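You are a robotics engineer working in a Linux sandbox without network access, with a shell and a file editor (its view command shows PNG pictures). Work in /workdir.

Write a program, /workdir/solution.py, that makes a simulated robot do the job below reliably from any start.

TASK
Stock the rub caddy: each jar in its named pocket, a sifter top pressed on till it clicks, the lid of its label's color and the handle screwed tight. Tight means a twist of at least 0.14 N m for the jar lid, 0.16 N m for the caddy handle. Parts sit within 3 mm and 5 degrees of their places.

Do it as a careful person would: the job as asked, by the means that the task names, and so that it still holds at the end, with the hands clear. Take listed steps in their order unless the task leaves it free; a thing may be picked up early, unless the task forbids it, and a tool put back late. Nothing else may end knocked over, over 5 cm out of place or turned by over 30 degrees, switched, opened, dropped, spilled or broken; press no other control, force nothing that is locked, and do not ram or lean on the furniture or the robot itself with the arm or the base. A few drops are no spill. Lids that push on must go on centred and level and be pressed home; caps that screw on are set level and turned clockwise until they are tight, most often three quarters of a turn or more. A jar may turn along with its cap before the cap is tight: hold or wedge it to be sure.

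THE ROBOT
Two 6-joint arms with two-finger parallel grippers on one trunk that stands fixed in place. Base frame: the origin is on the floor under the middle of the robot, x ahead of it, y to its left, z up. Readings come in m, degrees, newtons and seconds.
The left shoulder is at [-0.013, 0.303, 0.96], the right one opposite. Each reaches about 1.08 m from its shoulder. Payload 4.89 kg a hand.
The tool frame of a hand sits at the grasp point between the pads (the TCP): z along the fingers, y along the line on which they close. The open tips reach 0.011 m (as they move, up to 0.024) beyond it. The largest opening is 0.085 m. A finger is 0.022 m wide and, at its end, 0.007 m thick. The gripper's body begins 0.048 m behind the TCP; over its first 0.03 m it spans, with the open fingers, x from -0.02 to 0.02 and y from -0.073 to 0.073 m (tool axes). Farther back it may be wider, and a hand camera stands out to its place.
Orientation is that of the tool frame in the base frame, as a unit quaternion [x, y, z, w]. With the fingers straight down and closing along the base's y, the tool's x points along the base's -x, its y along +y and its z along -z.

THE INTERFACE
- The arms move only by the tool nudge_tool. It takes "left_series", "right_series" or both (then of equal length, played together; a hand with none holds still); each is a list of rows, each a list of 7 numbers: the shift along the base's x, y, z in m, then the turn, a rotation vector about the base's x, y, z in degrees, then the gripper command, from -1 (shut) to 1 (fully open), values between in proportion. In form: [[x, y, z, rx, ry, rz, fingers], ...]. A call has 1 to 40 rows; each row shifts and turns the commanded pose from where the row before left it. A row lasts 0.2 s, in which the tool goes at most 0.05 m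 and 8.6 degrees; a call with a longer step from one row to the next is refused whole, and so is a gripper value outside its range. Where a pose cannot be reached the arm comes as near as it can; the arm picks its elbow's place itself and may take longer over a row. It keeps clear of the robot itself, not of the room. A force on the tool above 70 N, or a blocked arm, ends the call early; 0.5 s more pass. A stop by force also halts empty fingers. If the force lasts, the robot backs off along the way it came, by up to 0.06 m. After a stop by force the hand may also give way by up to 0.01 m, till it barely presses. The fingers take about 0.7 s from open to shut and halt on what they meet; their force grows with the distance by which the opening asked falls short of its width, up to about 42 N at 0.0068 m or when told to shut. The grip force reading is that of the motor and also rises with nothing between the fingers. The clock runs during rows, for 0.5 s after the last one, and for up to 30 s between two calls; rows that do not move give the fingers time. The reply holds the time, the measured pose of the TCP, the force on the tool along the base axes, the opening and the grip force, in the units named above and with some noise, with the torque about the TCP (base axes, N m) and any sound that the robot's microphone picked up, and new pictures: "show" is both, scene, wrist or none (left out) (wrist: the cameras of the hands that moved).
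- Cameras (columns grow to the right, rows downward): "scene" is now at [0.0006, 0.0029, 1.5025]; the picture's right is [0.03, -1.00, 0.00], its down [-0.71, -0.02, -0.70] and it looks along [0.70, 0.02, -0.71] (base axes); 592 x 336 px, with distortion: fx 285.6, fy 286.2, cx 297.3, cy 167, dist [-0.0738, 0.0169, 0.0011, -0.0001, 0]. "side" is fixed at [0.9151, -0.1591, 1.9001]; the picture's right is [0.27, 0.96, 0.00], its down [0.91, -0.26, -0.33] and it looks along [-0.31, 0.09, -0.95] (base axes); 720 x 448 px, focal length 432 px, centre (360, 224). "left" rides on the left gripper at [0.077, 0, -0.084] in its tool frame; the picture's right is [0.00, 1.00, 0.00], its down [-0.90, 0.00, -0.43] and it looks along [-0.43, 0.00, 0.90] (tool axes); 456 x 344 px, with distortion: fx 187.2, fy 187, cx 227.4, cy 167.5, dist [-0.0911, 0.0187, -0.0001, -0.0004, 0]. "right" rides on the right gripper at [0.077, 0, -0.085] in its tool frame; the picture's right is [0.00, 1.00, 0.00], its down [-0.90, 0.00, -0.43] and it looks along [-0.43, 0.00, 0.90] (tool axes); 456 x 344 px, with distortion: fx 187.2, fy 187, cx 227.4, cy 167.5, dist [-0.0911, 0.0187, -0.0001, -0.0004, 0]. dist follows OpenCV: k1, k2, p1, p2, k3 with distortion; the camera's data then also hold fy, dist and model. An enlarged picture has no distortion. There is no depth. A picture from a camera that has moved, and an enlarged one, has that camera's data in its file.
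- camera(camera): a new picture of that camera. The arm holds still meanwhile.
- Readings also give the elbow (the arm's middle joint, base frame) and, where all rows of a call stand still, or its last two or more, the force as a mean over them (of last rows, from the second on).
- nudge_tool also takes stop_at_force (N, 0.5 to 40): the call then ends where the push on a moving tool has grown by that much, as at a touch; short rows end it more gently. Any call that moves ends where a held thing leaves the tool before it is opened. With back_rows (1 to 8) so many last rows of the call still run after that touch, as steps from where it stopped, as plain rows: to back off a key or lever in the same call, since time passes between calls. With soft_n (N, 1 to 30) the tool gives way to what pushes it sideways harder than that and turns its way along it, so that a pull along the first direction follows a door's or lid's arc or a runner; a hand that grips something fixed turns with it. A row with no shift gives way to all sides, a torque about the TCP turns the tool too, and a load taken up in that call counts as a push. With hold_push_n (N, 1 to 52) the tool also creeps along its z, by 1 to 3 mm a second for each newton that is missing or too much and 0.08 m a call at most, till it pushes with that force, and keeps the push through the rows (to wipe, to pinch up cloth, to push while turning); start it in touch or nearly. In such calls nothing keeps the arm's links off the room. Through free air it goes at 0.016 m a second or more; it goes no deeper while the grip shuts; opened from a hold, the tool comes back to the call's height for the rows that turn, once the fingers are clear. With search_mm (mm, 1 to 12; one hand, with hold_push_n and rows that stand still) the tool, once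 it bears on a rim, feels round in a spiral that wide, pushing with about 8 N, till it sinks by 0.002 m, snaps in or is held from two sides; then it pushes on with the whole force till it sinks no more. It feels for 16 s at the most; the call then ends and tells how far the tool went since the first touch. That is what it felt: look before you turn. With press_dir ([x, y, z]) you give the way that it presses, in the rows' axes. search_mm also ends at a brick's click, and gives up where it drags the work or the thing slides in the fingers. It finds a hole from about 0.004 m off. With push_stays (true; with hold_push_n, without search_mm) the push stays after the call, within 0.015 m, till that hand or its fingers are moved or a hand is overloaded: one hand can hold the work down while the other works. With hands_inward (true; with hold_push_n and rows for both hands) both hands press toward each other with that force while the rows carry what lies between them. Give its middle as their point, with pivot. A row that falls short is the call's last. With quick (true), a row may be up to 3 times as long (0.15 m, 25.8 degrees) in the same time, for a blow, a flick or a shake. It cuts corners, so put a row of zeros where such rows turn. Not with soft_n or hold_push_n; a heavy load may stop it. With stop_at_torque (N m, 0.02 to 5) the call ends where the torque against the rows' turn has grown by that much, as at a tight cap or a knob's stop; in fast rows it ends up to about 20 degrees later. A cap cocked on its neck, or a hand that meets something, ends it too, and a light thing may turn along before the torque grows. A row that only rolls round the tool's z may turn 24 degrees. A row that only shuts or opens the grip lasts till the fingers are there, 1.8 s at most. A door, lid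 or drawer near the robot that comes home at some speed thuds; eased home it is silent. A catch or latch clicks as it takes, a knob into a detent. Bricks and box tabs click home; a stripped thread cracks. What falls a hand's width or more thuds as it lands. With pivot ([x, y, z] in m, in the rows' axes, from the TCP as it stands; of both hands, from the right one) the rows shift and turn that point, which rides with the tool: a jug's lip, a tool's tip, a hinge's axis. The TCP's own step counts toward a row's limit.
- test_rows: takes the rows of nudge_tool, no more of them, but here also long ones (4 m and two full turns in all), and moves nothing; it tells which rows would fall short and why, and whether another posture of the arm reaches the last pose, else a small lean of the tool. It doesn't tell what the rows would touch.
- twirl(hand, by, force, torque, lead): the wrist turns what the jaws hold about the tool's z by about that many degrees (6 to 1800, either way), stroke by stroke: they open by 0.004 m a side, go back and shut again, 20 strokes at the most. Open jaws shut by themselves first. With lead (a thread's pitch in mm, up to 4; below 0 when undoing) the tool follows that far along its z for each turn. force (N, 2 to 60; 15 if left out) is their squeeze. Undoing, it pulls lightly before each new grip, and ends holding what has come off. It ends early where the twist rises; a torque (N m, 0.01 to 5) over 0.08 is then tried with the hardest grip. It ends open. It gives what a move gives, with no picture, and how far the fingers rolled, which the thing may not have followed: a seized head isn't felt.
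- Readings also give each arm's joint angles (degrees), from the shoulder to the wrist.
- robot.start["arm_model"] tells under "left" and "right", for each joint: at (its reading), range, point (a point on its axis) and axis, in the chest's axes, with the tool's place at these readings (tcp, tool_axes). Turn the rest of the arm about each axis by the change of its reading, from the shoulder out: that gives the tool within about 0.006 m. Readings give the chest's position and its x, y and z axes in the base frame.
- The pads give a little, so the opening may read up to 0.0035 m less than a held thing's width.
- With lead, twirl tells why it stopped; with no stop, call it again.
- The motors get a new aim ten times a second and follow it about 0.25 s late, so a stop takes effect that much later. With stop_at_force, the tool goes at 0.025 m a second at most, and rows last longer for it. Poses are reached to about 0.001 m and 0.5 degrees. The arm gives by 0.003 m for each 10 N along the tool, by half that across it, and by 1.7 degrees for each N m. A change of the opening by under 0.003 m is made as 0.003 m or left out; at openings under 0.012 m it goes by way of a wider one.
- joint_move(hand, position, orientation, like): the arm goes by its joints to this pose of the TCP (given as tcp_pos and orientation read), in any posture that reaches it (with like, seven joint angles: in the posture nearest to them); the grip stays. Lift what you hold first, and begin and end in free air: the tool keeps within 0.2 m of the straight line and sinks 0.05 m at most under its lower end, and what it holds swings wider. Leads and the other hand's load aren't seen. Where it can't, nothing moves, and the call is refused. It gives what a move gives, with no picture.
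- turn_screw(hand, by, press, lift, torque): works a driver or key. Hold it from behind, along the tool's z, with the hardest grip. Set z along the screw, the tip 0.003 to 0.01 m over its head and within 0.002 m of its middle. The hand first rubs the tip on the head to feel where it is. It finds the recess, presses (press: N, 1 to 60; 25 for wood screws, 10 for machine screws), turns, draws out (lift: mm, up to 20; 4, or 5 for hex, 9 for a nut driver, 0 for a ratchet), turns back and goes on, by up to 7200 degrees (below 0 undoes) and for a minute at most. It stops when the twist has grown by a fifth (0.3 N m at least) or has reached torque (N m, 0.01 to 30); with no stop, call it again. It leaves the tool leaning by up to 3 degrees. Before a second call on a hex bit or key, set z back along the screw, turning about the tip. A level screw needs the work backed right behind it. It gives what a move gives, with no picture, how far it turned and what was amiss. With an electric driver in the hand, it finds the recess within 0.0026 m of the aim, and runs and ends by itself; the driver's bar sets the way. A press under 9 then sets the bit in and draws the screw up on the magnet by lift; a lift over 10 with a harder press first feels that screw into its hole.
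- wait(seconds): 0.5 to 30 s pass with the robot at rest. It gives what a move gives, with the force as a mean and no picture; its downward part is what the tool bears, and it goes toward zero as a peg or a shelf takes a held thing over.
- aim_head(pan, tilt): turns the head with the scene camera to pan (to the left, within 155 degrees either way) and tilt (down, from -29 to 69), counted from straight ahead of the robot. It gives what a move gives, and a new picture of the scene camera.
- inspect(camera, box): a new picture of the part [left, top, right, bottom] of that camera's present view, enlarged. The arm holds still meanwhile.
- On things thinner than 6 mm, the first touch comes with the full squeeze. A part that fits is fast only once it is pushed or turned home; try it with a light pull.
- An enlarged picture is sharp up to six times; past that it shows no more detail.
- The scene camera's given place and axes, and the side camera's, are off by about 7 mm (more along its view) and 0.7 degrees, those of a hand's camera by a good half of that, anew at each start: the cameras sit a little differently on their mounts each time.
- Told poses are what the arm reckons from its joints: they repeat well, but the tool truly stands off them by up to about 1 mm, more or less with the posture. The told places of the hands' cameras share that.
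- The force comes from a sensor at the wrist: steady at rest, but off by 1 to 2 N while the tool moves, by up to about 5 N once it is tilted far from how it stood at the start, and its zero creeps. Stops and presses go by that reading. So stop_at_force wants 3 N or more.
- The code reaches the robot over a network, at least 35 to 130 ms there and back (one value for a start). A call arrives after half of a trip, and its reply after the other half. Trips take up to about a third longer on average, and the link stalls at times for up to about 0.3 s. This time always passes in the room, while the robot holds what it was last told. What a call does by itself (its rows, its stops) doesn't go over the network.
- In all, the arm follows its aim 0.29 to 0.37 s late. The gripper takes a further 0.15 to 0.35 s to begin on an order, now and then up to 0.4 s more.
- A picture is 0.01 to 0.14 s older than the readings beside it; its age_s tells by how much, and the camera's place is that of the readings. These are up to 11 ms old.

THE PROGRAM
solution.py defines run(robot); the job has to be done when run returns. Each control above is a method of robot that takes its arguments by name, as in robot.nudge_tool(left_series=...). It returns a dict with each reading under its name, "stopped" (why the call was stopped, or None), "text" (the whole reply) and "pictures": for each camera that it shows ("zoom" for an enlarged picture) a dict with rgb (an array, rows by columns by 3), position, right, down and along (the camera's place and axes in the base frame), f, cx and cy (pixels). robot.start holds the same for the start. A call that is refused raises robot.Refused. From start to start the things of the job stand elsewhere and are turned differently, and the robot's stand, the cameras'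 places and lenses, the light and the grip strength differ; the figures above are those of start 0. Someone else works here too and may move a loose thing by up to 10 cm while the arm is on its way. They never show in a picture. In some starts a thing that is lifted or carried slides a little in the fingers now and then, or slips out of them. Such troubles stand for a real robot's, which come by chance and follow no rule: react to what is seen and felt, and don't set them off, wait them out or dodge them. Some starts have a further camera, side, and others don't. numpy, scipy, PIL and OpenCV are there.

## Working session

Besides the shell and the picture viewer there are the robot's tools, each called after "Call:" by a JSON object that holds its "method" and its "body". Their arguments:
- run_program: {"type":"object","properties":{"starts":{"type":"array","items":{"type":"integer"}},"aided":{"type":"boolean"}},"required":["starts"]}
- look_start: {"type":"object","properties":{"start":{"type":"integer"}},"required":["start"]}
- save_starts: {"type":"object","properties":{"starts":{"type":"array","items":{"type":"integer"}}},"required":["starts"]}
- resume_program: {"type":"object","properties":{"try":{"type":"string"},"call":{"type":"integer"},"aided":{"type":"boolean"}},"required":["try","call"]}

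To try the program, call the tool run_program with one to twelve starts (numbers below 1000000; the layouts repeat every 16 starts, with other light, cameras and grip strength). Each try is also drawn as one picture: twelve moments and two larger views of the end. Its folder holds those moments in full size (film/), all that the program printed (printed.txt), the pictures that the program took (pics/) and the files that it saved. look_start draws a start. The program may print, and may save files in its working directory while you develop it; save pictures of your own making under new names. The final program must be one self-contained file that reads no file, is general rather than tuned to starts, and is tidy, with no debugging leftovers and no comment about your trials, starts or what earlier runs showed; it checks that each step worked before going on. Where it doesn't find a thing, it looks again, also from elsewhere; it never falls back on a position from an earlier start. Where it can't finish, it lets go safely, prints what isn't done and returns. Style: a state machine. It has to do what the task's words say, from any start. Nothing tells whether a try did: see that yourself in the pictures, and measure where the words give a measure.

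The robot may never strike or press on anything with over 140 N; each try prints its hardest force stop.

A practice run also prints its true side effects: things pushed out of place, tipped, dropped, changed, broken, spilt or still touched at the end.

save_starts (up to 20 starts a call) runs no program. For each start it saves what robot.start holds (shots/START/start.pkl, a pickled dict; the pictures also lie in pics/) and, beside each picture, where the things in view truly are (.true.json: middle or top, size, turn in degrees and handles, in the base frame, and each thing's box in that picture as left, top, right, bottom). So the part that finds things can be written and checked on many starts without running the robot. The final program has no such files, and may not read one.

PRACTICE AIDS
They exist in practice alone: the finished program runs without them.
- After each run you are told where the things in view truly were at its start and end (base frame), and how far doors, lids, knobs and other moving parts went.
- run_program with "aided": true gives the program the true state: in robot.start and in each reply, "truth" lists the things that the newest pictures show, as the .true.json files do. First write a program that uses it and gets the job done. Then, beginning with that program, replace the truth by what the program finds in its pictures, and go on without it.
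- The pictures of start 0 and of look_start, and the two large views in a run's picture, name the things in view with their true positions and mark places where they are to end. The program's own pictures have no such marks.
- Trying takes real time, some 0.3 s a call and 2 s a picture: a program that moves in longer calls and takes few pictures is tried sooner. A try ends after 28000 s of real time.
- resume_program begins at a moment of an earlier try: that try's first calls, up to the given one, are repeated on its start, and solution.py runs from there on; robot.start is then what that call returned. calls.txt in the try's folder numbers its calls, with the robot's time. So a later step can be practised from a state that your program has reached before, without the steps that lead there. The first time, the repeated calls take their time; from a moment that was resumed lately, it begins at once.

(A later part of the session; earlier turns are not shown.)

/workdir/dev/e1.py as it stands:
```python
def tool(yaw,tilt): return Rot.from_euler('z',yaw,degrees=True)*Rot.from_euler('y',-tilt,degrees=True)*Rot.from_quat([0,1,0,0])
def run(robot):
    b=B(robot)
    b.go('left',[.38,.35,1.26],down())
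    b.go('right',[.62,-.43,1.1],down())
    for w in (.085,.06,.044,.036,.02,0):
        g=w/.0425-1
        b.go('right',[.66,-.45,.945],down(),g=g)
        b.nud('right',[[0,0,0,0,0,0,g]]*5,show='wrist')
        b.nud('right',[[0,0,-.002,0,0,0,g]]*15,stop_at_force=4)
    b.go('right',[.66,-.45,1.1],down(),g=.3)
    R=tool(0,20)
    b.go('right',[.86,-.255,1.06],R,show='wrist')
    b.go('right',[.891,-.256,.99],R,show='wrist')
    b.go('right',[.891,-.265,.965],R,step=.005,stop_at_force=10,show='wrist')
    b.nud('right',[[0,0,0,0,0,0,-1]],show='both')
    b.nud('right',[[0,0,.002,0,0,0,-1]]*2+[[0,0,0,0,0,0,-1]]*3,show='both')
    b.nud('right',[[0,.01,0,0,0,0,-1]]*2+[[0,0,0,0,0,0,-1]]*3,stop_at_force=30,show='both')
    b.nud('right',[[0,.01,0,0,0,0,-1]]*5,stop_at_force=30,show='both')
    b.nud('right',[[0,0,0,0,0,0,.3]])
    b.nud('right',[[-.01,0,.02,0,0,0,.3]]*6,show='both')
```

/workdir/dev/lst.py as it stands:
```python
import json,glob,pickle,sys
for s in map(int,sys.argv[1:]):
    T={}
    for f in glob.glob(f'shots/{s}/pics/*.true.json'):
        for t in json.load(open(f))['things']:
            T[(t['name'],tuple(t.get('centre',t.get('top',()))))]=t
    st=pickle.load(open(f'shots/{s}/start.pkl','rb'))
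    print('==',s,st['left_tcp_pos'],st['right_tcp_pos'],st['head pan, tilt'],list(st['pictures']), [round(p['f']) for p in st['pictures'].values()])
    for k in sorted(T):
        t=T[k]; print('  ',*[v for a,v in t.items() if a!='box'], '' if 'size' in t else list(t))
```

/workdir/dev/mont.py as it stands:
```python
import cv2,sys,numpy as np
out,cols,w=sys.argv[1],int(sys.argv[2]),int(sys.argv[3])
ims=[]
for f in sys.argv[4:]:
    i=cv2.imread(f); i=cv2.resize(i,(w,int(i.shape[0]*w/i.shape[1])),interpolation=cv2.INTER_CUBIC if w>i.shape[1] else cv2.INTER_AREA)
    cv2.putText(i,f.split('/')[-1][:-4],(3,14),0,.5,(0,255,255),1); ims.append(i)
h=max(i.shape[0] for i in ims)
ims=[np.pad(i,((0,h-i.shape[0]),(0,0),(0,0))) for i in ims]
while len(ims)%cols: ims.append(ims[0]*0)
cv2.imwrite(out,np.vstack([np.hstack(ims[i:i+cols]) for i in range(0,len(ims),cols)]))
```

View /workdir/view/m.png

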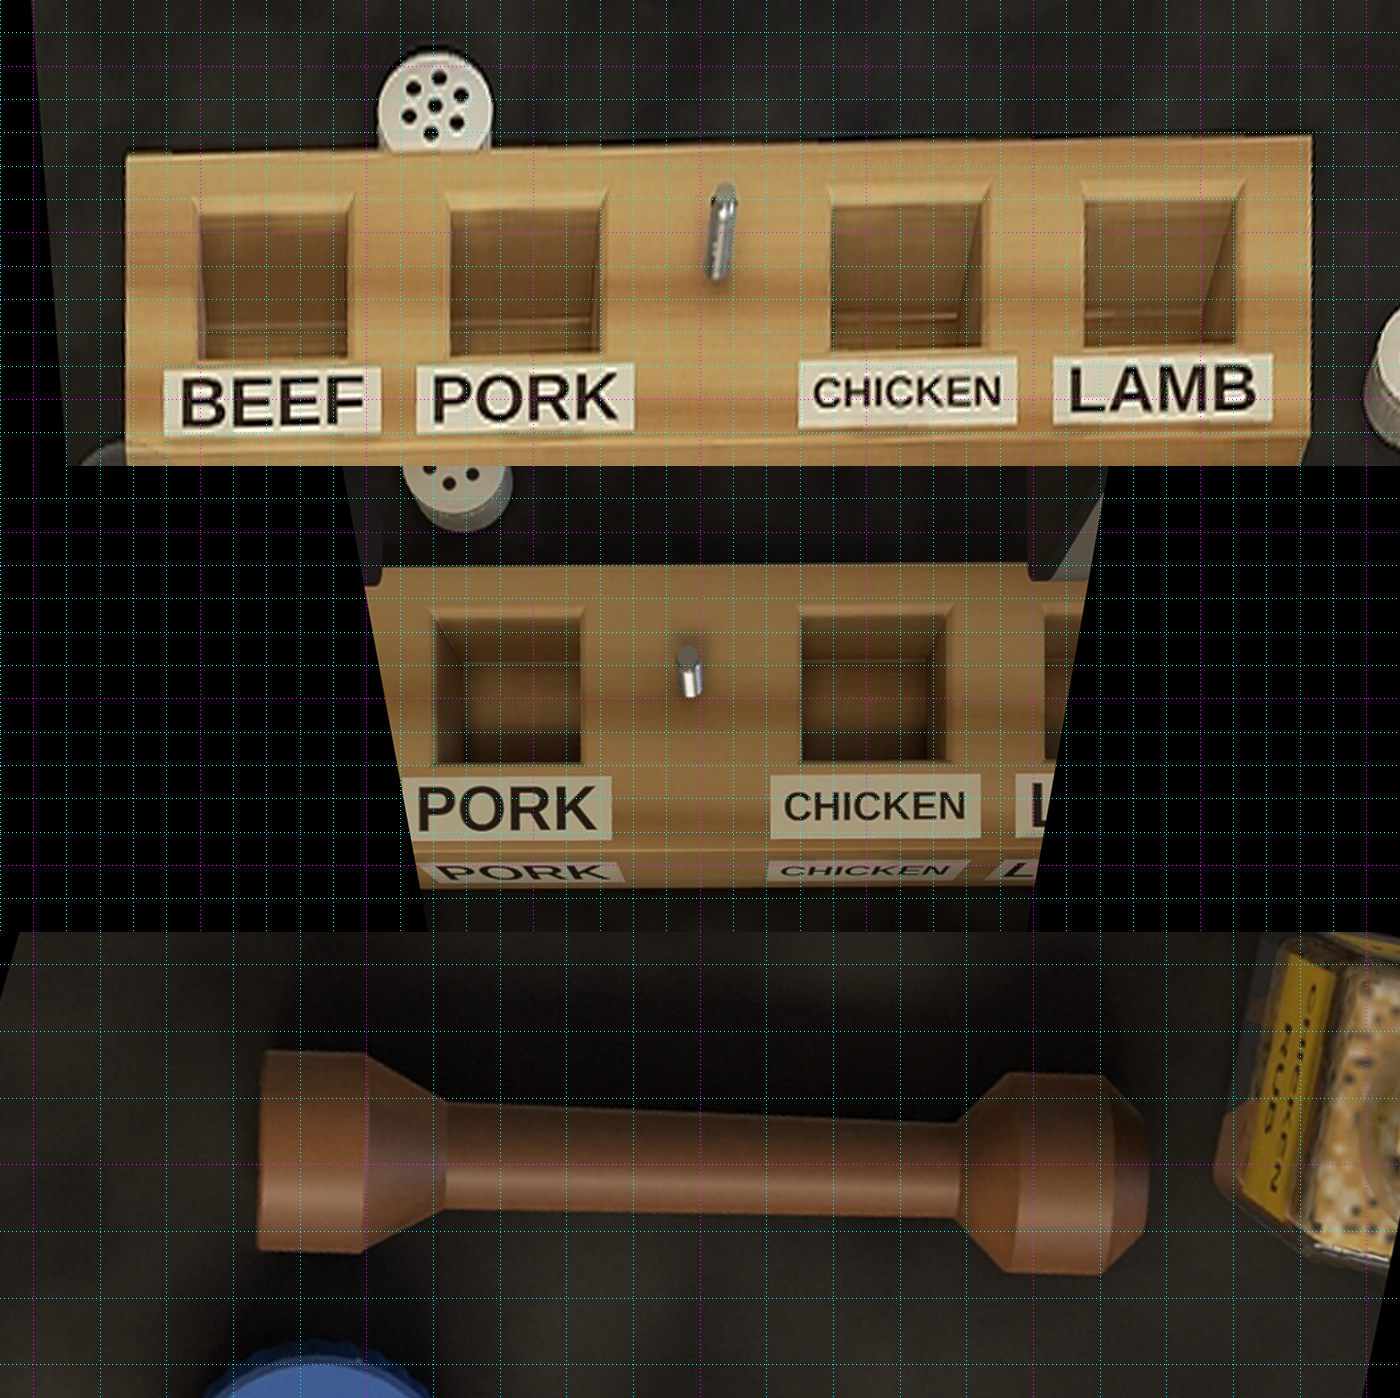

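```bash
cd /workdir; sed -i 's/\[.891,-.256,.99\]/[.895,-.269,.995]/; s/\[.891,-.265,.965\]/[.899,-.269,.96]/; s/\[.86,-.255,1.06\]/[.87,-.269,1.06]/' dev/e1.py; cat dev/base.py dev/e1.py > solution.py
```

```text
(no output)
```

Call:
{"method": "run_program", "body": {"starts": [0]}}

```text
start 0: the program ran to its end; ended at 59 s after 30 calls; force stops 0; side effects: none; picture: runs/004_start0/film.png
truly, at the start (base frame, m): rub caddy middle [0.891, -0.1, 0.935], turned -90.0 degrees; beef rub jar middle [0.691, -0.34, 0.958], turned 68.0 degrees; pork rub jar middle [0.74, 0.071, 0.958], turned 132.0 degrees; chicken rub jar middle [0.814, -0.336, 0.958], turned -101.0 degrees; lamb rub jar middle [0.857, 0.134, 0.958], turned -3.0 degrees; sifter top middle [0.994, -0.015, 0.914], turned 171.0 degrees; jar lid middle [0.669, -0.133, 0.92], turned 100.0 degrees; sifter top middle [0.791, -0.026, 0.914], turned -120.0 degrees; jar lid middle [0.752, -0.174, 0.92], turned -14.0 degrees; sifter top middle [0.912, -0.333, 0.914], turned -77.0 degrees; jar lid middle [0.705, -0.257, 0.92], turned -147.0 degrees; sifter top middle [0.624, -0.256, 0.915], turned -4.0 degrees; jar lid middle [0.696, -0.06, 0.92], turned -70.0 degrees; caddy handle middle [0.803, -0.232, 0.925], turned 88.0 degrees
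truly, at the end (base frame, m): rub caddy middle [0.891, -0.031, 0.935], turned -90.0 degrees; beef rub jar middle [0.691, -0.34, 0.958], turned 68.0 degrees; pork rub jar middle [0.74, 0.071, 0.958], turned 132.0 degrees; chicken rub jar middle [0.814, -0.336, 0.958], turned -101.0 degrees; lamb rub jar middle [0.856, 0.171, 0.958], turned 0.0 degrees; sifter top middle [0.994, -0.015, 0.914], turned 171.0 degrees; jar lid middle [0.669, -0.133, 0.92], turned 100.0 degrees; sifter top middle [0.791, -0.026, 0.914], turned -120.0 degrees; jar lid middle [0.752, -0.174, 0.92], turned -14.0 degrees; sifter top middle [0.912, -0.333, 0.914], turned -77.0 degrees; jar lid middle [0.705, -0.257, 0.92], turned -147.0 degrees; sifter top middle [0.624, -0.256, 0.915], turned -4.0 degrees; jar lid middle [0.696, -0.06, 0.92], turned -70.0 degrees; caddy handle middle [0.803, -0.232, 0.925], turned 88.0 degrees; bowl of soapy water middle [1.11, -0.13, 0.944], turned 0.0 degrees; corner drawer middle [0.856, -0.375, 0.758], slid to 0.0 (shut 0.0, open 0.425)
truly, parts that move: head of the pepper mill turns from 0 (shut) to 3600 (open) degrees: 0 at the start, 0 to 0 on the way, 0 at the end; corner drawer slides from 0 (shut) to 425 (open) mm: 0 at the start, 0 to 0 on the way, 0 at the end
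r along as the tool got
    ["right joints allow a turn about the tool's z of: [190.0, -160.0]", "stopped in row 8 (right hand): the force on the tool changed by as much as was asked; the commanded pose now lies on the row's line, as far along as the tool got"]
t 40.9 right [0.6591, -0.4499, 1.1001] F [0.4, -0.7, -0.5] T [0.1, 0.06, 0.0] w 0.0556 gf 0.1 J [-15.8, 12.9, 0.0, 81.7, 94.5, 90.0, -15.8] stop None
    ["right joints allow a turn about the tool's z of: [190.0, -160.0]"]
t 43.0 right [0.8704, -0.2691, 1.0603] F [-0.7, 0.3, 0.4] T [-0.04, -0.09, -0.04] w 0.0556 gf 0.0 J [1.2, 35.7, 0.0, 61.9, 117.7, 90.2, 1.3] stop None
    ["right joints allow a turn about the tool's z of: [170.0, -170.0]"]
t 44.1 right [0.8952, -0.2694, 0.9948] F [-0.4, 0.5, 0.1] T [-0.06, -0.07, -0.03] w 0.0556 gf 0.0 J [1.3, 41.2, 0.0, 62.3, 123.7, 90.7, 1.2] stop None
    ["right joints allow a turn about the tool's z of: [170.0, -170.0]"]
t 46.5 right [0.8995, -0.2695, 0.9596] F [0.0, 0.8, -0.3] T [-0.1, -0.04, -0.04] w 0.0556 gf 0.0 J [1.2, 43.2, 0.0, 64.2, 127.5, 90.1, 1.2] stop None
    ["right joints allow a turn about the tool's z of: [170.0, -170.0]"]
t 49.0 right [0.8991, -0.2693, 0.9597] F [-0.1, 1.8, 0.0] T [-0.06, -0.45, 0.04] w 0.0219 gf 41.3 J [1.2, 43.2, 0.0, 64.3, 127.6, 90.1, 1.1] stop None
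    ["right joints allow a turn about the tool's z of: [170.0, -170.0]"]
t 50.7 right [0.8995, -0.2697, 0.9616] F [0.6, 0.1, -5.0] T [-0.21, 0.15, -0.03] w 0.0219 gf 42.0 J [1.2, 43.2, 0.0, 63.9, 127.1, 90.4, 1.0] stop None
    ["right joints allow a turn about the tool's z of: [170.0, -170.0]"]
t 52.9 right [0.8989, -0.2495, 0.9631] F [0.4, -1.2, -5.0] T [-0.11, 0.15, 0.03] w 0.0219 gf 42.1 J [2.8, 43.7, 0.0, 62.7, 126.2, 91.0, 2.7] stop None
    ["right joints allow a turn about the tool's z of: [170.0, -170.0]"]
t 55.7 right [0.8991, -0.1996, 0.9636] F [0.3, -2.0, -5.1] T [-0.09, 0.13, 0.06] w 0.0219 gf 42.2 J [6.4, 45.5, 0.0, 59.3, 124.6, 92.2, 6.1] stop None
    ["right joints allow a turn about the tool's z of: [160.0, -180.0]"]
t 57.2 right [0.8994, -0.1993, 0.9636] F [-0.3, 0.6, 0.0] T [-0.06, -0.04, -0.02] w 0.0559 gf 0.0 J [6.4, 45.6, 0.0, 59.2, 124.6, 92.1, 6.1] stop None
    ["right joints allow a turn about the tool's z of: [160.0, -180.0]"]
t 59.2 right [0.8389, -0.1997, 1.0838] F [0.1, 0.5, -0.6] T [-0.06, -0.02, -0.04] w 0.0559 gf 0.0 J [7.0, 33.3, 0.0, 62.2, 115.3, 92.3, 6.5] stop None
    ["right joints allow a turn about the tool's z of: [160.0, -180.0]"]
```

```bash
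cd /workdir; d=$(ls -d runs/* | tail -1); cat $d/printed.txt | grep -v "joints allow a turn about the tool's z of: [^\"]*\"]$" | cut -c1-260;  grep -v "^t " $d/printed.txt | grep -v '^ *\["\(right\|left\) joints allow' | cut -c1-300; ls $d/pics | grep png | tr '\n' ' '
```

```text
t 2.2 left [0.3799, 0.3495, 1.2598] F [-0.2, -0.3, 0.2] T [0.06, -0.06, 0.0] w 0.0852 gf 0.1 J [-12.0, -22.7, 0.0, 90.2, 67.5, 89.7, -12.0] stop None
t 4.1 right [0.6199, -0.4302, 1.1002] F [0.6, -0.7, 0.1] T [0.1, 0.07, 0.0] w 0.0852 gf 0.0 J [-14.9, 7.3, 0.0, 88.5, 95.7, 90.0, -15.0] stop None
t 5.7 right [0.66, -0.4499, 0.9449] F [0.9, 0.0, 0.5] T [-0.01, 0.11, 0.02] w 0.0852 gf 0.0 J [-15.7, 18.6, 0.0, 98.1, 116.6, 90.1, -15.8] stop None
t 7.4 right [0.6597, -0.4497, 0.9454] F [0.5, 0.2, 0.2] T [-0.03, 0.06, 0.02] w 0.0852 gf 0.1 J [-15.7, 18.5, 0.0, 98.2, 116.8, 90.1, -15.8] stop None
t 10.9 right [0.66, -0.4496, 0.9213] F [0.7, -0.3, 1.9] T [0.04, 0.09, 0.02] w 0.0852 gf 0.2 J [-15.7, 20.1, 0.0, 99.9, 120.1, 90.1, -15.7] stop stopped in row 15 (right hand): the force on the tool changed by as much as was asked; the commanded pose now lies 
    ["right joints allow a turn about the tool's z of: [190.0, -160.0]", "stopped in row 15 (right hand): the force on the tool changed by as much as was asked; the commanded pose now lies on the row's line, as far along as the tool got"]
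t 12.6 right [0.6601, -0.4494, 0.9444] F [0.2, 0.1, -0.2] T [-0.01, 0.02, 0.0] w 0.0604 gf 0.0 J [-15.7, 18.5, 0.0, 98.2, 116.8, 90.1, -15.7] stop None
t 14.3 right [0.6601, -0.4494, 0.9443] F [-0.1, -0.1, -0.2] T [0.02, -0.02, 0.0] w 0.0604 gf 0.0 J [-15.7, 18.6, 0.0, 98.2, 116.9, 90.1, -15.7] stop None
t 16.9 right [0.6602, -0.4495, 0.9293] F [-0.2, 0.0, 1.5] T [-0.01, -0.04, 0.02] w 0.0604 gf 0.1 J [-15.7, 19.6, 0.0, 99.3, 119.0, 90.1, -15.7] stop stopped in row 10 (right hand): the force on the tool changed by as much as was asked; the commanded pose now l
    ["right joints allow a turn about the tool's z of: [190.0, -160.0]", "stopped in row 10 (right hand): the force on the tool changed by as much as was asked; the commanded pose now lies on the row's line, as far along as the tool got"]
t 18.6 right [0.6592, -0.4504, 0.9447] F [0.6, 0.2, -0.6] T [-0.03, 0.09, 0.0] w 0.0444 gf 0.1 J [-16.0, 18.5, 0.0, 98.2, 116.6, 89.6, -16.0] stop None
t 20.3 right [0.6592, -0.4505, 0.9447] F [0.4, 0.1, -0.6] T [-0.02, 0.05, 0.0] w 0.0444 gf 0.0 J [-16.0, 18.5, 0.0, 98.3, 116.6, 89.6, -16.0] stop None
t 22.6 right [0.6595, -0.4503, 0.9324] F [0.2, 0.0, 1.9] T [-0.02, 0.03, 0.01] w 0.0444 gf 0.2 J [-15.9, 19.3, 0.0, 99.2, 118.4, 89.7, -16.0] stop stopped in row 9 (right hand): the force on the tool changed by as much as was asked; the commanded pose now lies
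    ["right joints allow a turn about the tool's z of: [190.0, -160.0]", "stopped in row 9 (right hand): the force on the tool changed by as much as was asked; the commanded pose now lies on the row's line, as far along as the tool got"]
t 24.3 right [0.6604, -0.45, 0.9449] F [-0.1, -0.1, 0.0] T [0.0, -0.02, 0.02] w 0.0364 gf 0.1 J [-15.7, 18.6, 0.0, 98.1, 116.8, 90.1, -15.8] stop None
t 26.0 right [0.6604, -0.45, 0.9449] F [0.0, -0.1, -0.1] T [0.01, -0.01, 0.01] w 0.0364 gf 0.1 J [-15.7, 18.6, 0.0, 98.1, 116.8, 90.1, -15.8] stop None
t 28.3 right [0.6601, -0.4503, 0.9332] F [0.0, -0.7, 1.6] T [0.1, 0.02, 0.0] w 0.0364 gf 0.1 J [-15.7, 19.3, 0.0, 99.0, 118.4, 90.1, -15.8] stop stopped in row 9 (right hand): the force on the tool changed by as much as was asked; the commanded pose now lies o
    ["right joints allow a turn about the tool's z of: [190.0, -160.0]", "stopped in row 9 (right hand): the force on the tool changed by as much as was asked; the commanded pose now lies on the row's line, as far along as the tool got"]
t 30.0 right [0.66, -0.45, 0.9448] F [0.1, 0.1, -0.2] T [-0.01, 0.01, -0.01] w 0.0204 gf 0.1 J [-15.7, 18.5, 0.0, 98.2, 116.8, 90.1, -15.8] stop None
t 31.7 right [0.66, -0.45, 0.9447] F [0.2, 0.0, -0.2] T [0.0, 0.03, -0.01] w 0.0204 gf 0.0 J [-15.7, 18.5, 0.0, 98.2, 116.8, 90.1, -15.8] stop None
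t 33.8 right [0.6602, -0.4499, 0.9345] F [0.1, -0.6, 1.2] T [0.09, 0.02, 0.01] w 0.0204 gf 0.1 J [-15.7, 19.2, 0.0, 98.9, 118.2, 90.1, -15.8] stop stopped in row 8 (right hand): the force on the tool changed by as much as was asked; the commanded pose now lies
    ["right joints allow a turn about the tool's z of: [190.0, -160.0]", "stopped in row 8 (right hand): the force on the tool changed by as much as was asked; the commanded pose now lies on the row's line, as far along as the tool got"]
t 35.4 right [0.6597, -0.4499, 0.9448] F [-0.2, -0.1, -0.3] T [0.02, -0.04, 0.0] w 0.0 gf 31.0 J [-15.7, 18.5, 0.0, 98.2, 116.8, 90.1, -15.8] stop None
t 37.2 right [0.6597, -0.4499, 0.9448] F [0.2, -0.2, -0.6] T [0.03, 0.03, 0.01] w 0.0 gf 30.8 J [-15.7, 18.5, 0.0, 98.2, 116.8, 90.1, -15.8] stop None
t 39.3 right [0.6599, -0.4499, 0.9342] F [-0.4, -0.1, 0.9] T [0.01, -0.04, 0.02] w 0.0 gf 30.8 J [-15.7, 19.2, 0.0, 99.0, 118.2, 90.1, -15.8] stop stopped in row 8 (right hand): the force on the tool changed by as much as was asked; the commanded pose now lies
    ["right joints allow a turn about the tool's z of: [190.0, -160.0]", "stopped in row 8 (right hand): the force on the tool changed by as much as was asked; the commanded pose now lies on the row's line, as far along as the tool got"]
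t 40.9 right [0.6591, -0.4499, 1.1001] F [0.4, -0.7, -0.5] T [0.1, 0.06, 0.0] w 0.0556 gf 0.1 J [-15.8, 12.9, 0.0, 81.7, 94.5, 90.0, -15.8] stop None
t 43.0 right [0.8704, -0.2691, 1.0603] F [-0.7, 0.3, 0.4] T [-0.04, -0.09, -0.04] w 0.0556 gf 0.0 J [1.2, 35.7, 0.0, 61.9, 117.7, 90.2, 1.3] stop None
t 44.1 right [0.8952, -0.2694, 0.9948] F [-0.4, 0.5, 0.1] T [-0.06, -0.07, -0.03] w 0.0556 gf 0.0 J [1.3, 41.2, 0.0, 62.3, 123.7, 90.7, 1.2] stop None
t 46.5 right [0.8995, -0.2695, 0.9596] F [0.0, 0.8, -0.3] T [-0.1, -0.04, -0.04] w 0.0556 gf 0.0 J [1.2, 43.2, 0.0, 64.2, 127.5, 90.1, 1.2] stop None
t 49.0 right [0.8991, -0.2693, 0.9597] F [-0.1, 1.8, 0.0] T [-0.06, -0.45, 0.04] w 0.0219 gf 41.3 J [1.2, 43.2, 0.0, 64.3, 127.6, 90.1, 1.1] stop None
t 50.7 right [0.8995, -0.2697, 0.9616] F [0.6, 0.1, -5.0] T [-0.21, 0.15, -0.03] w 0.0219 gf 42.0 J [1.2, 43.2, 0.0, 63.9, 127.1, 90.4, 1.0] stop None
t 52.9 right [0.8989, -0.2495, 0.9631] F [0.4, -1.2, -5.0] T [-0.11, 0.15, 0.03] w 0.0219 gf 42.1 J [2.8, 43.7, 0.0, 62.7, 126.2, 91.0, 2.7] stop None
t 55.7 right [0.8991, -0.1996, 0.9636] F [0.3, -2.0, -5.1] T [-0.09, 0.13, 0.06] w 0.0219 gf 42.2 J [6.4, 45.5, 0.0, 59.3, 124.6, 92.2, 6.1] stop None
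t 57.2 right [0.8994, -0.1993, 0.9636] F [-0.3, 0.6, 0.0] T [-0.06, -0.04, -0.02] w 0.0559 gf 0.0 J [6.4, 45.6, 0.0, 59.2, 124.6, 92.1, 6.1] stop None
t 59.2 right [0.8389, -0.1997, 1.0838] F [0.1, 0.5, -0.6] T [-0.06, -0.02, -0.04] w 0.0559 gf 0.0 J [7.0, 33.3, 0.0, 62.2, 115.3, 92.3, 6.5] stop None
000_left.png 000_right.png 000_scene.png 000_side.png 005_right.png 009_right.png 013_right.png 017_right.png 021_right.png 025_right.png 029_right.png 030_right.png 031_right.png 033_right.png 033_scene.png 034_right.png 034_scene.png 035_right.png 035_scene.png 036_right.png 036_scene.png 038_right.png 038_scene.png 
```

```bash
cd /workdir; d=runs/004_start0; ls $d/film; python3 dev/mont.py view/m.png 3 500 $d/pics/{005,013,025,031,033}_right.png $d/pics/033_scene.png
```

```text
00_0s.png
01_6s.png
02_17s.png
03_23s.png
04_28s.png
05_34s.png
06_47s.png
07_49s.png
08_51s.png
09_53s.png
10_59s.png
11_59s.png
```

View /workdir/view/m.png

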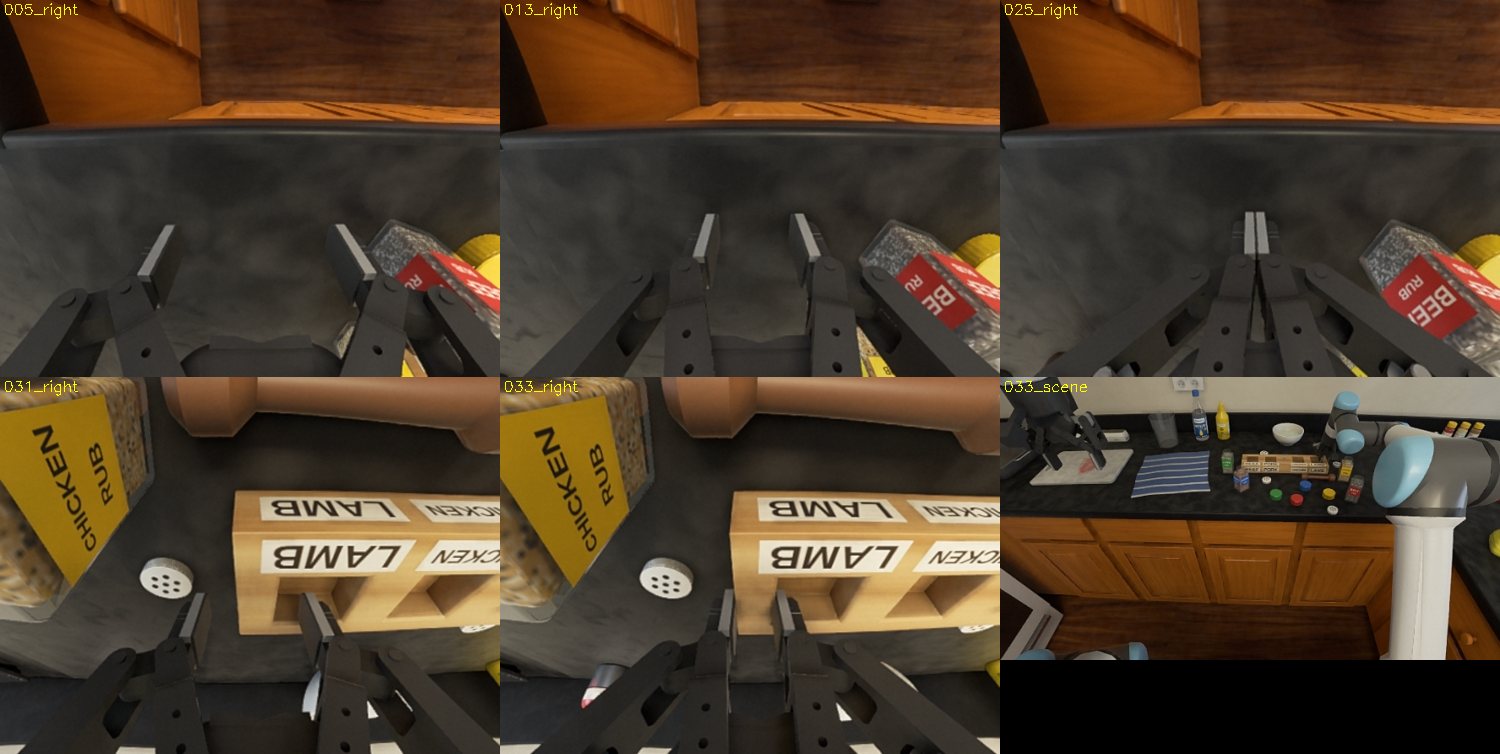

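View /workdir/runs/004_start0/film.png

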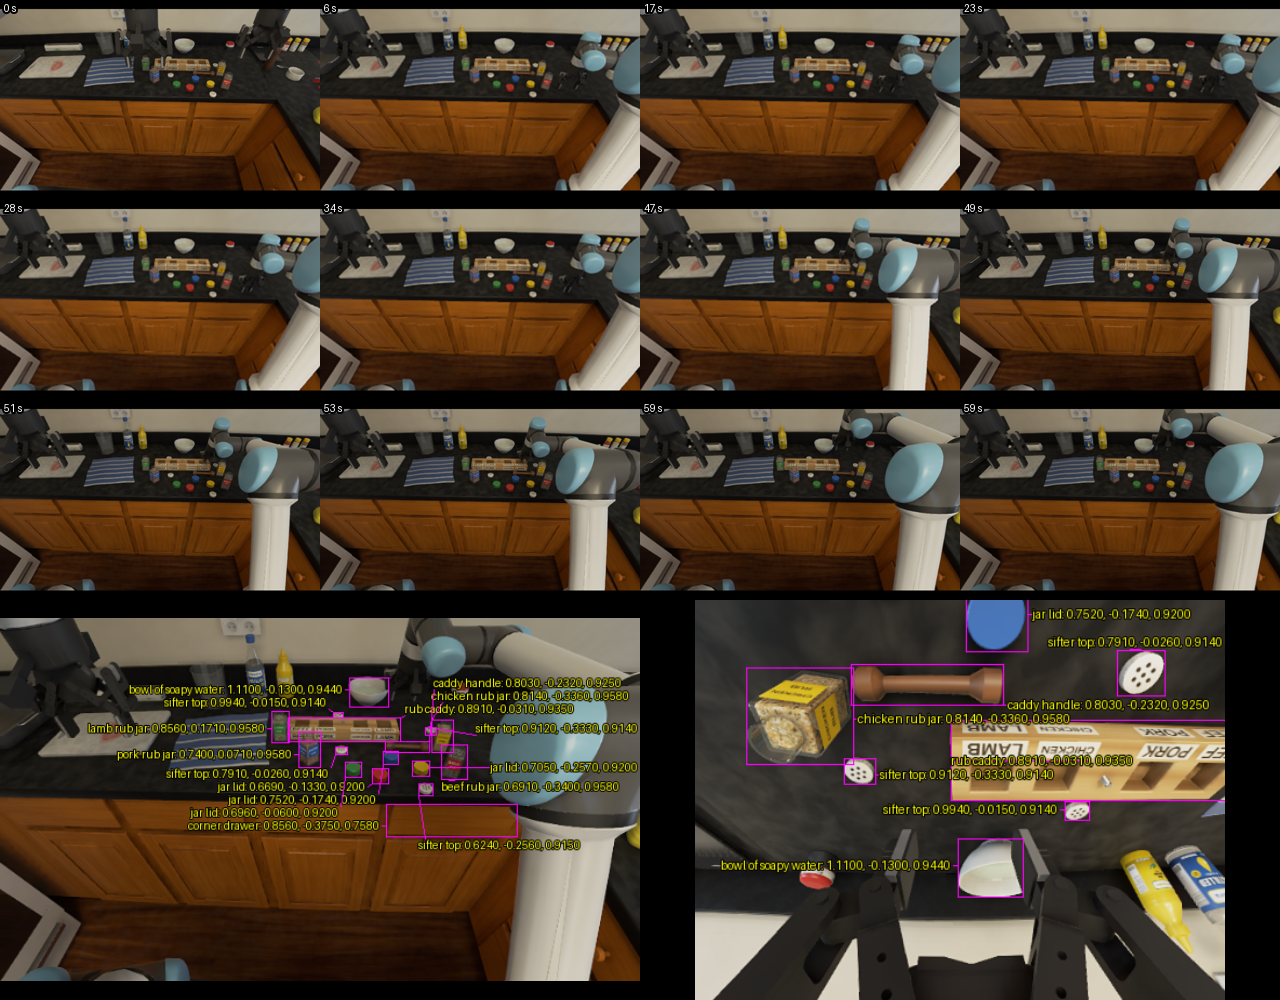

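```bash
cd /workdir; python3 dev/lst.py 8 | cut -c1-120; cat > dev/base.py <<'E'
import numpy as np, cv2, pickle
from scipy.spatial.transform import Rotation as Rot
def tool(yaw=0,tilt=0): return Rot.from_euler('z',yaw,degrees=True)*Rot.from_euler('y',-tilt,degrees=True)*Rot.from_quat([0,1,0,0])
def G(w): return float(np.clip(w/.0425-1,-1,1))
class B:
    def __init__(s,robot,g=1):
        s.r=robot; s.last=robot.start; s.g={'left':g,'right':g}; s.n=0
    def pose(s,h): return np.array(s.last[h+'_tcp_pos']),Rot.from_quat(s.last[h+'_orientation'])
    def rows(s,h,p,R,g=None,step=.045,ang=8.):
        p0,R0=s.pose(h); g=s.g[h] if g is None else g; s.g[h]=g
        R=R0 if R is None else R
        d=np.array(p)-p0; rv=(R*R0.inv()).as_rotvec(degrees=True)
        n=int(max(1,np.ceil(np.linalg.norm(d)/step),np.ceil(np.linalg.norm(rv)/ang)))
        return [[*map(float,d/n),*map(float,rv/n),g]]*n
    def go(s,h,p,R=None,g=None,step=.045,ang=8.,**k):
        rows=s.rows(h,p,R,g,step,ang)
        for i in range(0,len(rows),40):
            s.last=s.r.nudge_tool(**{h+'_series':rows[i:i+40]},**k)
        s.rep(h); return s.last
    def nud(s,h,rows,**k):
        s.g[h]=rows[-1][6]
        s.last=s.r.nudge_tool(**{h+'_series':[[float(v) for v in r] for r in rows]},**k); s.rep(h); return s.last
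    def rep(s,h):
        l=s.last; R=Rot.from_quat(l[h+'_orientation']).as_matrix()
        extra=[x[:230].replace("the commanded pose now lies on the row's line, as far along as the tool got",'') for x in l['text'].split('\n') if not x.startswith(('t:','left_','right_','chest','head pan','left joints allow','right joints allow'))]
        print(l['t'],h[0],l[h+'_tcp_pos'],'yaw %.1f'%np.degrees(np.arctan2(-R[0,1],R[1,1])),'F',l[h+'_ft_force'],'T',l[h+'_wrist_torque'],'w',l[h+'_width'],'gf',l[h+'_gripper_force'],'J6',l[h+'_joint angles'][6],*extra)
    def tr(s,*names):
        r=s.r.camera(camera='side')
        for t in r['truth']:
            if any(n in t['name'] for n in names) and t['centre'][2]>.93: print('     TRUE',*[v for k,v in t.items() if k not in('size',)])
        return r['truth']
    def save(s,name,obj):
        pickle.dump(obj,open(name+'.pkl','wb'))
def near(a,ref,per): return ref+(a-ref+per/2)%per-per/2
E
cat > dev/e1.py <<'E'
def zoom_at(robot,cam,c,P,half):
    d=np.array(P)-c['position']; z=d@c['along']; u=c['f']*(d@c['right'])/z+c['cx']; v=c['f']*(d@c['down'])/z+c['cy']; r=c['f']*half/z
    return robot.inspect(camera=cam,box=[int(u-r*1.6),int(v-r),int(u+r*1.6),int(v+r)])
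def run(robot):
    b=B(robot); T=robot.start['truth']; h='left'; side=robot.start['pictures']['side']
    cad=[t for t in T if t['name']=='rub caddy'][0]; a=np.radians(cad['yaw']); u=np.array([np.cos(a),np.sin(a),0]); v=np.array([-u[1],u[0],0]); c=np.array(cad['centre']); c[2]=0
    b.go('right',[.38,-.3,1.25],tool())
    b.go(h,[.6,.6,1.2],tool(30,90)); zoom_at(robot,'side',side,[.52,.56,1.2],.14)
    R=tool(30,90)*Rot.from_euler('z',90,degrees=True)
    b.go(h,[.6,.6,1.2],R); zoom_at(robot,'side',side,[.52,.56,1.2],.14)
    b.go(h,[.6,.6,1.2],R,g=G(.044)); b.nud(h,[[0,0,0,0,0,0,G(.044)]]*3); zoom_at(robot,'side',side,[.52,.56,1.2],.14)
    b.go(h,[.6,.6,1.2],tool(30,0),g=G(.07))
    jar=[t for t in T if t['name']=='beef rub jar'][0]; p=np.array(jar['centre']); y=near(jar['yaw'],30,90)
    b.go(h,[*p[:2],1.08],tool(y),show='wrist')
    b.go(h,[*p[:2],.985],tool(y),step=.015,show='wrist')
    b.nud(h,[[0,0,0,0,0,0,-1]],show='wrist')
    b.go(h,[*p[:2],1.10],tool(y),step=.02,show='wrist'); b.tr('beef')
    P=c-.1345*u+.008*v; y=near(cad['yaw'],30,90)
    b.go(h,[*P[:2],1.10],tool(y),step=.03,show='wrist')
    b.go(h,[*P[:2],1.045],tool(y),step=.02,show='wrist')
    b.nud(h,[[0,0,-.004,0,0,0,-1]]*20,stop_at_force=8,show='wrist'); b.tr('beef','rub caddy')
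    b.nud(h,[[0,0,0,0,0,0,G(.06)]])
    b.go(h,[*P[:2],1.09],tool(y),show='wrist'); b.tr('beef','rub caddy')
    s=min([t for t in T if t['name']=='sifter top'],key=lambda t:np.linalg.norm(np.array(t['centre'])[:2]-[.4,.55])); p=np.array(s['centre'])
    b.go(h,[*p[:2],1.08],tool(y),g=G(.052),show='wrist')
    b.go(h,[*p[:2],.9345],tool(y),step=.02,show='wrist')
    b.nud(h,[[0,0,0,0,0,0,-1]],show='wrist')
    b.go(h,[*p[:2],1.10],tool(y),step=.02,show='wrist')
    jar=[t for t in b.tr('beef') if t['name']=='beef rub jar'][0]; P=np.array(jar['centre']); top=jar['foot_top_z'][1]
    b.go(h,[*P[:2],1.10],tool(y),show='wrist')
    b.go(h,[*P[:2],top+.032],tool(y),step=.02,show='wrist')
    for i in range(16):
        r=b.nud(h,[[0,0,-.001,0,0,0,-1]]+[[0,0,0,0,0,0,-1]]*2)
        if r['left_ft_force'][2]>35: break
    b.tr('beef','sifter','rub caddy')
    b.nud(h,[[0,0,0,0,0,0,G(.052)]],show='wrist')
    b.go(h,[*P[:2],1.10],tool(y),show='wrist'); b.tr('beef','sifter','rub caddy')
    s=min([t for t in T if t['name']=='jar lid'],key=lambda t:np.linalg.norm(np.array(t['centre'])[:2]-[.5,.36])); p=np.array(s['centre'])
    b.go(h,[*p[:2],1.08],tool(y),g=G(.06),show='wrist')
    b.go(h,[*p[:2],.9345],tool(y),step=.02,show='wrist')
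    b.nud(h,[[0,0,0,0,0,0,-1]],show='wrist')
    b.go(h,[*p[:2],1.10],tool(y),step=.02,show='wrist')
    b.go(h,[*P[:2],1.10],tool(y+100),show='wrist')
    b.go(h,[*P[:2],top+.035],tool(y+100),step=.02,show='wrist')
    b.nud(h,[[0,0,-.001,0,0,0,-1]]*30,stop_at_force=5,show='wrist'); b.tr('beef','sifter','lid','rub caddy')
    for i in range(9):
        r=b.nud(h,[[0,0,0,0,0,-10,-1]]*3+[[0,0,0,0,0,0,-1]]*3,hold_push_n=5,stop_at_torque=.25)
        if r['stopped']: break
    b.tr('beef','sifter','lid','rub caddy')
    b.last=robot.twirl(hand=h,by=720,force=30,torque=.22,lead=3); b.rep(h); print(b.last['text'][-500:])
    b.tr('beef','sifter','lid','rub caddy')
    b.go(h,[*P[:2],1.12],None,g=G(.06),show='wrist')
E
cat dev/base.py dev/e1.py > solution.py
```

```text
== 8 [0.2073, 0.9192, 1.1999] [0.3807, 0.0729, 1.1368] [41.9, 40.3] ['scene', 'right', 'left', 'side'] [271, 187, 187, 4
   beef rub jar [0.832, 0.426, 0.958] [0.044, 0.044, 0.097] -48.0 0 [0.91, 1.007] 
   caddy handle [0.524, 0.466, 0.925] [0.03, 0.03, 0.133] -47.0 90 [0.91, 0.94] 
   chicken rub jar [0.714, 0.228, 0.958] [0.044, 0.044, 0.097] -19.0 0 [0.91, 1.007] 
   dish cloth [0.233, 0.899, 0.911] [[0.201, 1.108, 0.911], [0.026, 0.861, 0.911], [0.27, 0.68, 0.911], [0.445, 0.927, 0
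   jar lid [0.355, 0.729, 0.92] [0.044, 0.044, 0.02] -48.0 0 [0.91, 0.93] 
   jar lid [0.363, 0.517, 0.92] [0.044, 0.044, 0.02] -9.0 0 [0.91, 0.93] 
   jar lid [0.505, 0.37, 0.92] [0.044, 0.044, 0.02] 17.0 0 [0.91, 0.93] 
   jar lid [0.621, 0.251, 0.92] [0.044, 0.044, 0.02] 23.0 0 [0.91, 0.93] 
   lamb rub jar [0.216, 0.615, 0.958] [0.044, 0.044, 0.097] 16.0 0 [0.91, 1.007] 
   lid [0.495, 1.061, 1.137] [0.032, 0.032, 0.018] -35.0 0 [1.128, 1.146] 
   pork rub jar [0.483, 0.813, 0.958] [0.044, 0.044, 0.097] -6.0 0 [0.91, 1.007] 
   rub caddy [0.618, 0.615, 0.935] [0.36, 0.09, 0.05] -46.0 0 [0.91, 0.96] 
   sifter top [0.29, 0.65, 0.914] [0.036, 0.036, 0.009] -17.0 0 [0.91, 0.919] 
   sifter top [0.418, 0.663, 0.914] [0.036, 0.036, 0.009] 79.0 0 [0.91, 0.919] 
   sifter top [0.427, 0.557, 0.914] [0.036, 0.036, 0.009] -6.0 0 [0.91, 0.919] 
   sifter top [0.672, 0.392, 0.914] [0.036, 0.036, 0.009] 156.0 0 [0.91, 0.919] 
```

Call:
{"method": "run_program", "body": {"starts": [8], "aided": true}}

```text
start 8: the program ran to its end; ended at 179 s after 69 calls; force stops 0; side effects: none; picture: runs/005_start8/film.png
truly, at the start (base frame, m): rub caddy middle [0.618, 0.615, 0.935], turned -46.0 degrees; beef rub jar middle [0.832, 0.426, 0.958], turned -48.0 degrees; pork rub jar middle [0.483, 0.813, 0.958], turned -6.0 degrees; chicken rub jar middle [0.714, 0.228, 0.958], turned -19.0 degrees; lamb rub jar middle [0.216, 0.615, 0.958], turned 16.0 degrees; sifter top middle [0.29, 0.65, 0.914], turned -17.0 degrees; jar lid middle [0.355, 0.729, 0.92], turned -48.0 degrees; sifter top middle [0.427, 0.557, 0.914], turned -6.0 degrees; jar lid middle [0.505, 0.37, 0.92], turned 17.0 degrees; sifter top middle [0.672, 0.392, 0.914], turned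 156.0 degrees; jar lid middle [0.621, 0.251, 0.92], turned 23.0 degrees; sifter top middle [0.418, 0.663, 0.914], turned 79.0 degrees; jar lid middle [0.363, 0.517, 0.92], turned -9.0 degrees; caddy handle middle [0.524, 0.466, 0.925], turned -47.0 degrees; dish cloth middle [0.233, 0.899, 0.911], its own corners [[0.27, 0.68, 0.911], [0.445, 0.927, 0.911], [0.201, 1.108, 0.911], [0.026, 0.861, 0.911]], 100% lying open; lid middle [0.495, 1.061, 1.137], turned -35.0 degrees
truly, at the end (base frame, m): rub caddy middle [0.618, 0.615, 0.935], turned -46.0 degrees; beef rub jar middle [0.53, 0.717, 0.97], turned -46.0 degrees; pork rub jar middle [0.483, 0.813, 0.958], turned -6.0 degrees; chicken rub jar middle [0.714, 0.228, 0.958], turned -19.0 degrees; lamb rub jar middle [0.216, 0.615, 0.958], turned 16.0 degrees; sifter top middle [0.29, 0.65, 0.914], turned -17.0 degrees; jar lid middle [0.355, 0.729, 0.92], turned -48.0 degrees; jar lid middle [0.531, 0.717, 1.015], turned -153.0 degrees; sifter top middle [0.672, 0.392, 0.914], turned 156.0 degrees; jar lid middle [0.621, 0.251, 0.92], turned 23.0 degrees; sifter top middle [0.418, 0.663, 0.914], turned 79.0 degrees; jar lid middle [0.363, 0.517, 0.92], turned -9.0 degrees; caddy handle middle [0.524, 0.466, 0.925], turned -47.0 degrees; bowl of soapy water middle [0.771, 0.728, 0.944], turned 45.0 degrees; mild mustard bottle middle [0.58, 0.99, 1.002], turned -50.0 degrees; lid middle [0.495, 1.061, 1.137], turned -35.0 degrees
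truly, parts that move: dial turns from 0 (shut) to 355 (open) degrees: 0 at the start, 0 to 0 on the way, 0 at the end; cutlery drawer slides from 0 (shut) to 425 (open) mm: 0 at the start, 0 to 0 on the way, 0 at the end; corner drawer slides from 0 (shut) to 425 (open) mm: 0 at the start, 0 to 0 on the way, 0 at the end
 
     TRUE rub caddy [0.618, 0.615, 0.935] -46.0 0 [0.91, 0.96]
     TRUE beef rub jar [0.53, 0.717, 0.97] -46.0 0 [0.922, 1.019]
     TRUE sifter top [0.53, 0.717, 1.018] -1.0 0 [1.013, 1.022]
     TRUE jar lid [0.531, 0.717, 1.015] 117.0 0 [1.005, 1.025]
96.4 l [0.5303, 0.7165, 1.0302] yaw 114.0 F [-0.9, 0.3, 5.1] T [-0.02, -0.01, 0.0] w 0.0445 gf 43.0 J6 67.8
98.5 l [0.5302, 0.7166, 1.0302] yaw 83.8 F [-1.6, 0.6, 4.5] T [-0.04, -0.06, 0.0] w 0.0445 gf 43.2 J6 37.6
100.4 l [0.5302, 0.7167, 1.0302] yaw 53.8 F [-0.8, -0.2, 4.9] T [-0.03, 0.02, 0.01] w 0.0445 gf 42.9 J6 7.6
102.4 l [0.5302, 0.7168, 1.0301] yaw 23.8 F [-1.2, -0.1, 6.8] T [-0.04, -0.02, 0.0] w 0.0445 gf 43.2 J6 -22.5
104.3 l [0.5301, 0.7168, 1.0302] yaw -6.2 F [-0.9, 0.0, 4.6] T [0.01, -0.04, 0.0] w 0.0445 gf 43.9 J6 -52.4
106.2 l [0.5302, 0.717, 1.0302] yaw -35.7 F [-1.0, -0.2, 4.4] T [-0.02, -0.03, 0.0] w 0.0445 gf 43.4 J6 -82.0
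108.2 l [0.5303, 0.7171, 1.0302] yaw -66.1 F [-1.1, -0.3, 4.8] T [0.0, -0.04, -0.01] w 0.0445 gf 43.4 J6 -112.3
110.1 l [0.53, 0.7168, 1.0301] yaw -96.2 F [-0.5, -0.3, 6.6] T [0.0, -0.01, -0.01] w 0.0445 gf 43.3 J6 -142.3
112.1 l [0.5302, 0.717, 1.0302] yaw -126.0 F [-0.4, 0.6, 4.7] T [-0.05, -0.01, 0.0] w 0.0445 gf 43.9 J6 -172.2
     TRUE rub caddy [0.618, 0.615, 0.935] -46.0 0 [0.91, 0.96]
     TRUE beef rub jar [0.53, 0.717, 0.97] -46.0 0 [0.922, 1.019]
     TRUE sifter top [0.53, 0.717, 1.018] 92.0 0 [1.013, 1.022]
     TRUE jar lid [0.531, 0.718, 1.015] -153.0 0 [1.005, 1.025]
177.3 l [0.5304, 0.7169, 1.0312] yaw 54.3 F [0.0, 0.2, 0.2] T [-0.02, 0.0, 0.0] w 0.0652 gf 0.0 J6 8.2 fingers rolled: 720.0 strokes: 6
right_tcp_pos: [0.3798, -0.2994, 1.2499]
right_orientation: [0.0, 1.0, 0.0, 0.0]
right_ft_force: [-0.4, 0.6, 0.1]
right_mean force: [-0.25, 0.56, 0.1]
right_wrist_torque: [-0.1, -0.05, 0.02]
right_width: 0.0851
right_gripper_force: 0.0
right_joint angles: [-2.5, -21.2, 0.0, 90.9, 69.8, 90.0, -2.5]
right_elbow: [-0.093, -0.4059, 1.3559]
chest position: [-0.0, 0.0001, 0.96]
chest axes: [[1.0, 0.0, 0.0], [0.0, 1.0, 0.0], [0.0, 0.0, 1.0]]
head pan, tilt: [41.9, 40.3]
fingers rolled: 720.0
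strokes: 6
     TRUE rub caddy [0.618, 0.615, 0.935] -46.0 0 [0.91, 0.96]
     TRUE beef rub jar [0.53, 0.717, 0.97] -46.0 0 [0.922, 1.019]
     TRUE sifter top [0.531, 0.717, 1.018] 101.0 0 [1.013, 1.022]
     TRUE jar lid [0.531, 0.717, 1.015] -153.0 0 [1.006, 1.025]
179.2 l [0.5295, 0.7173, 1.1195] yaw 54.3 F [0.0, 0.0, -0.3] T [0.02, 0.0, -0.02] w 0.0599 gf 0.0 J6 8.1
```

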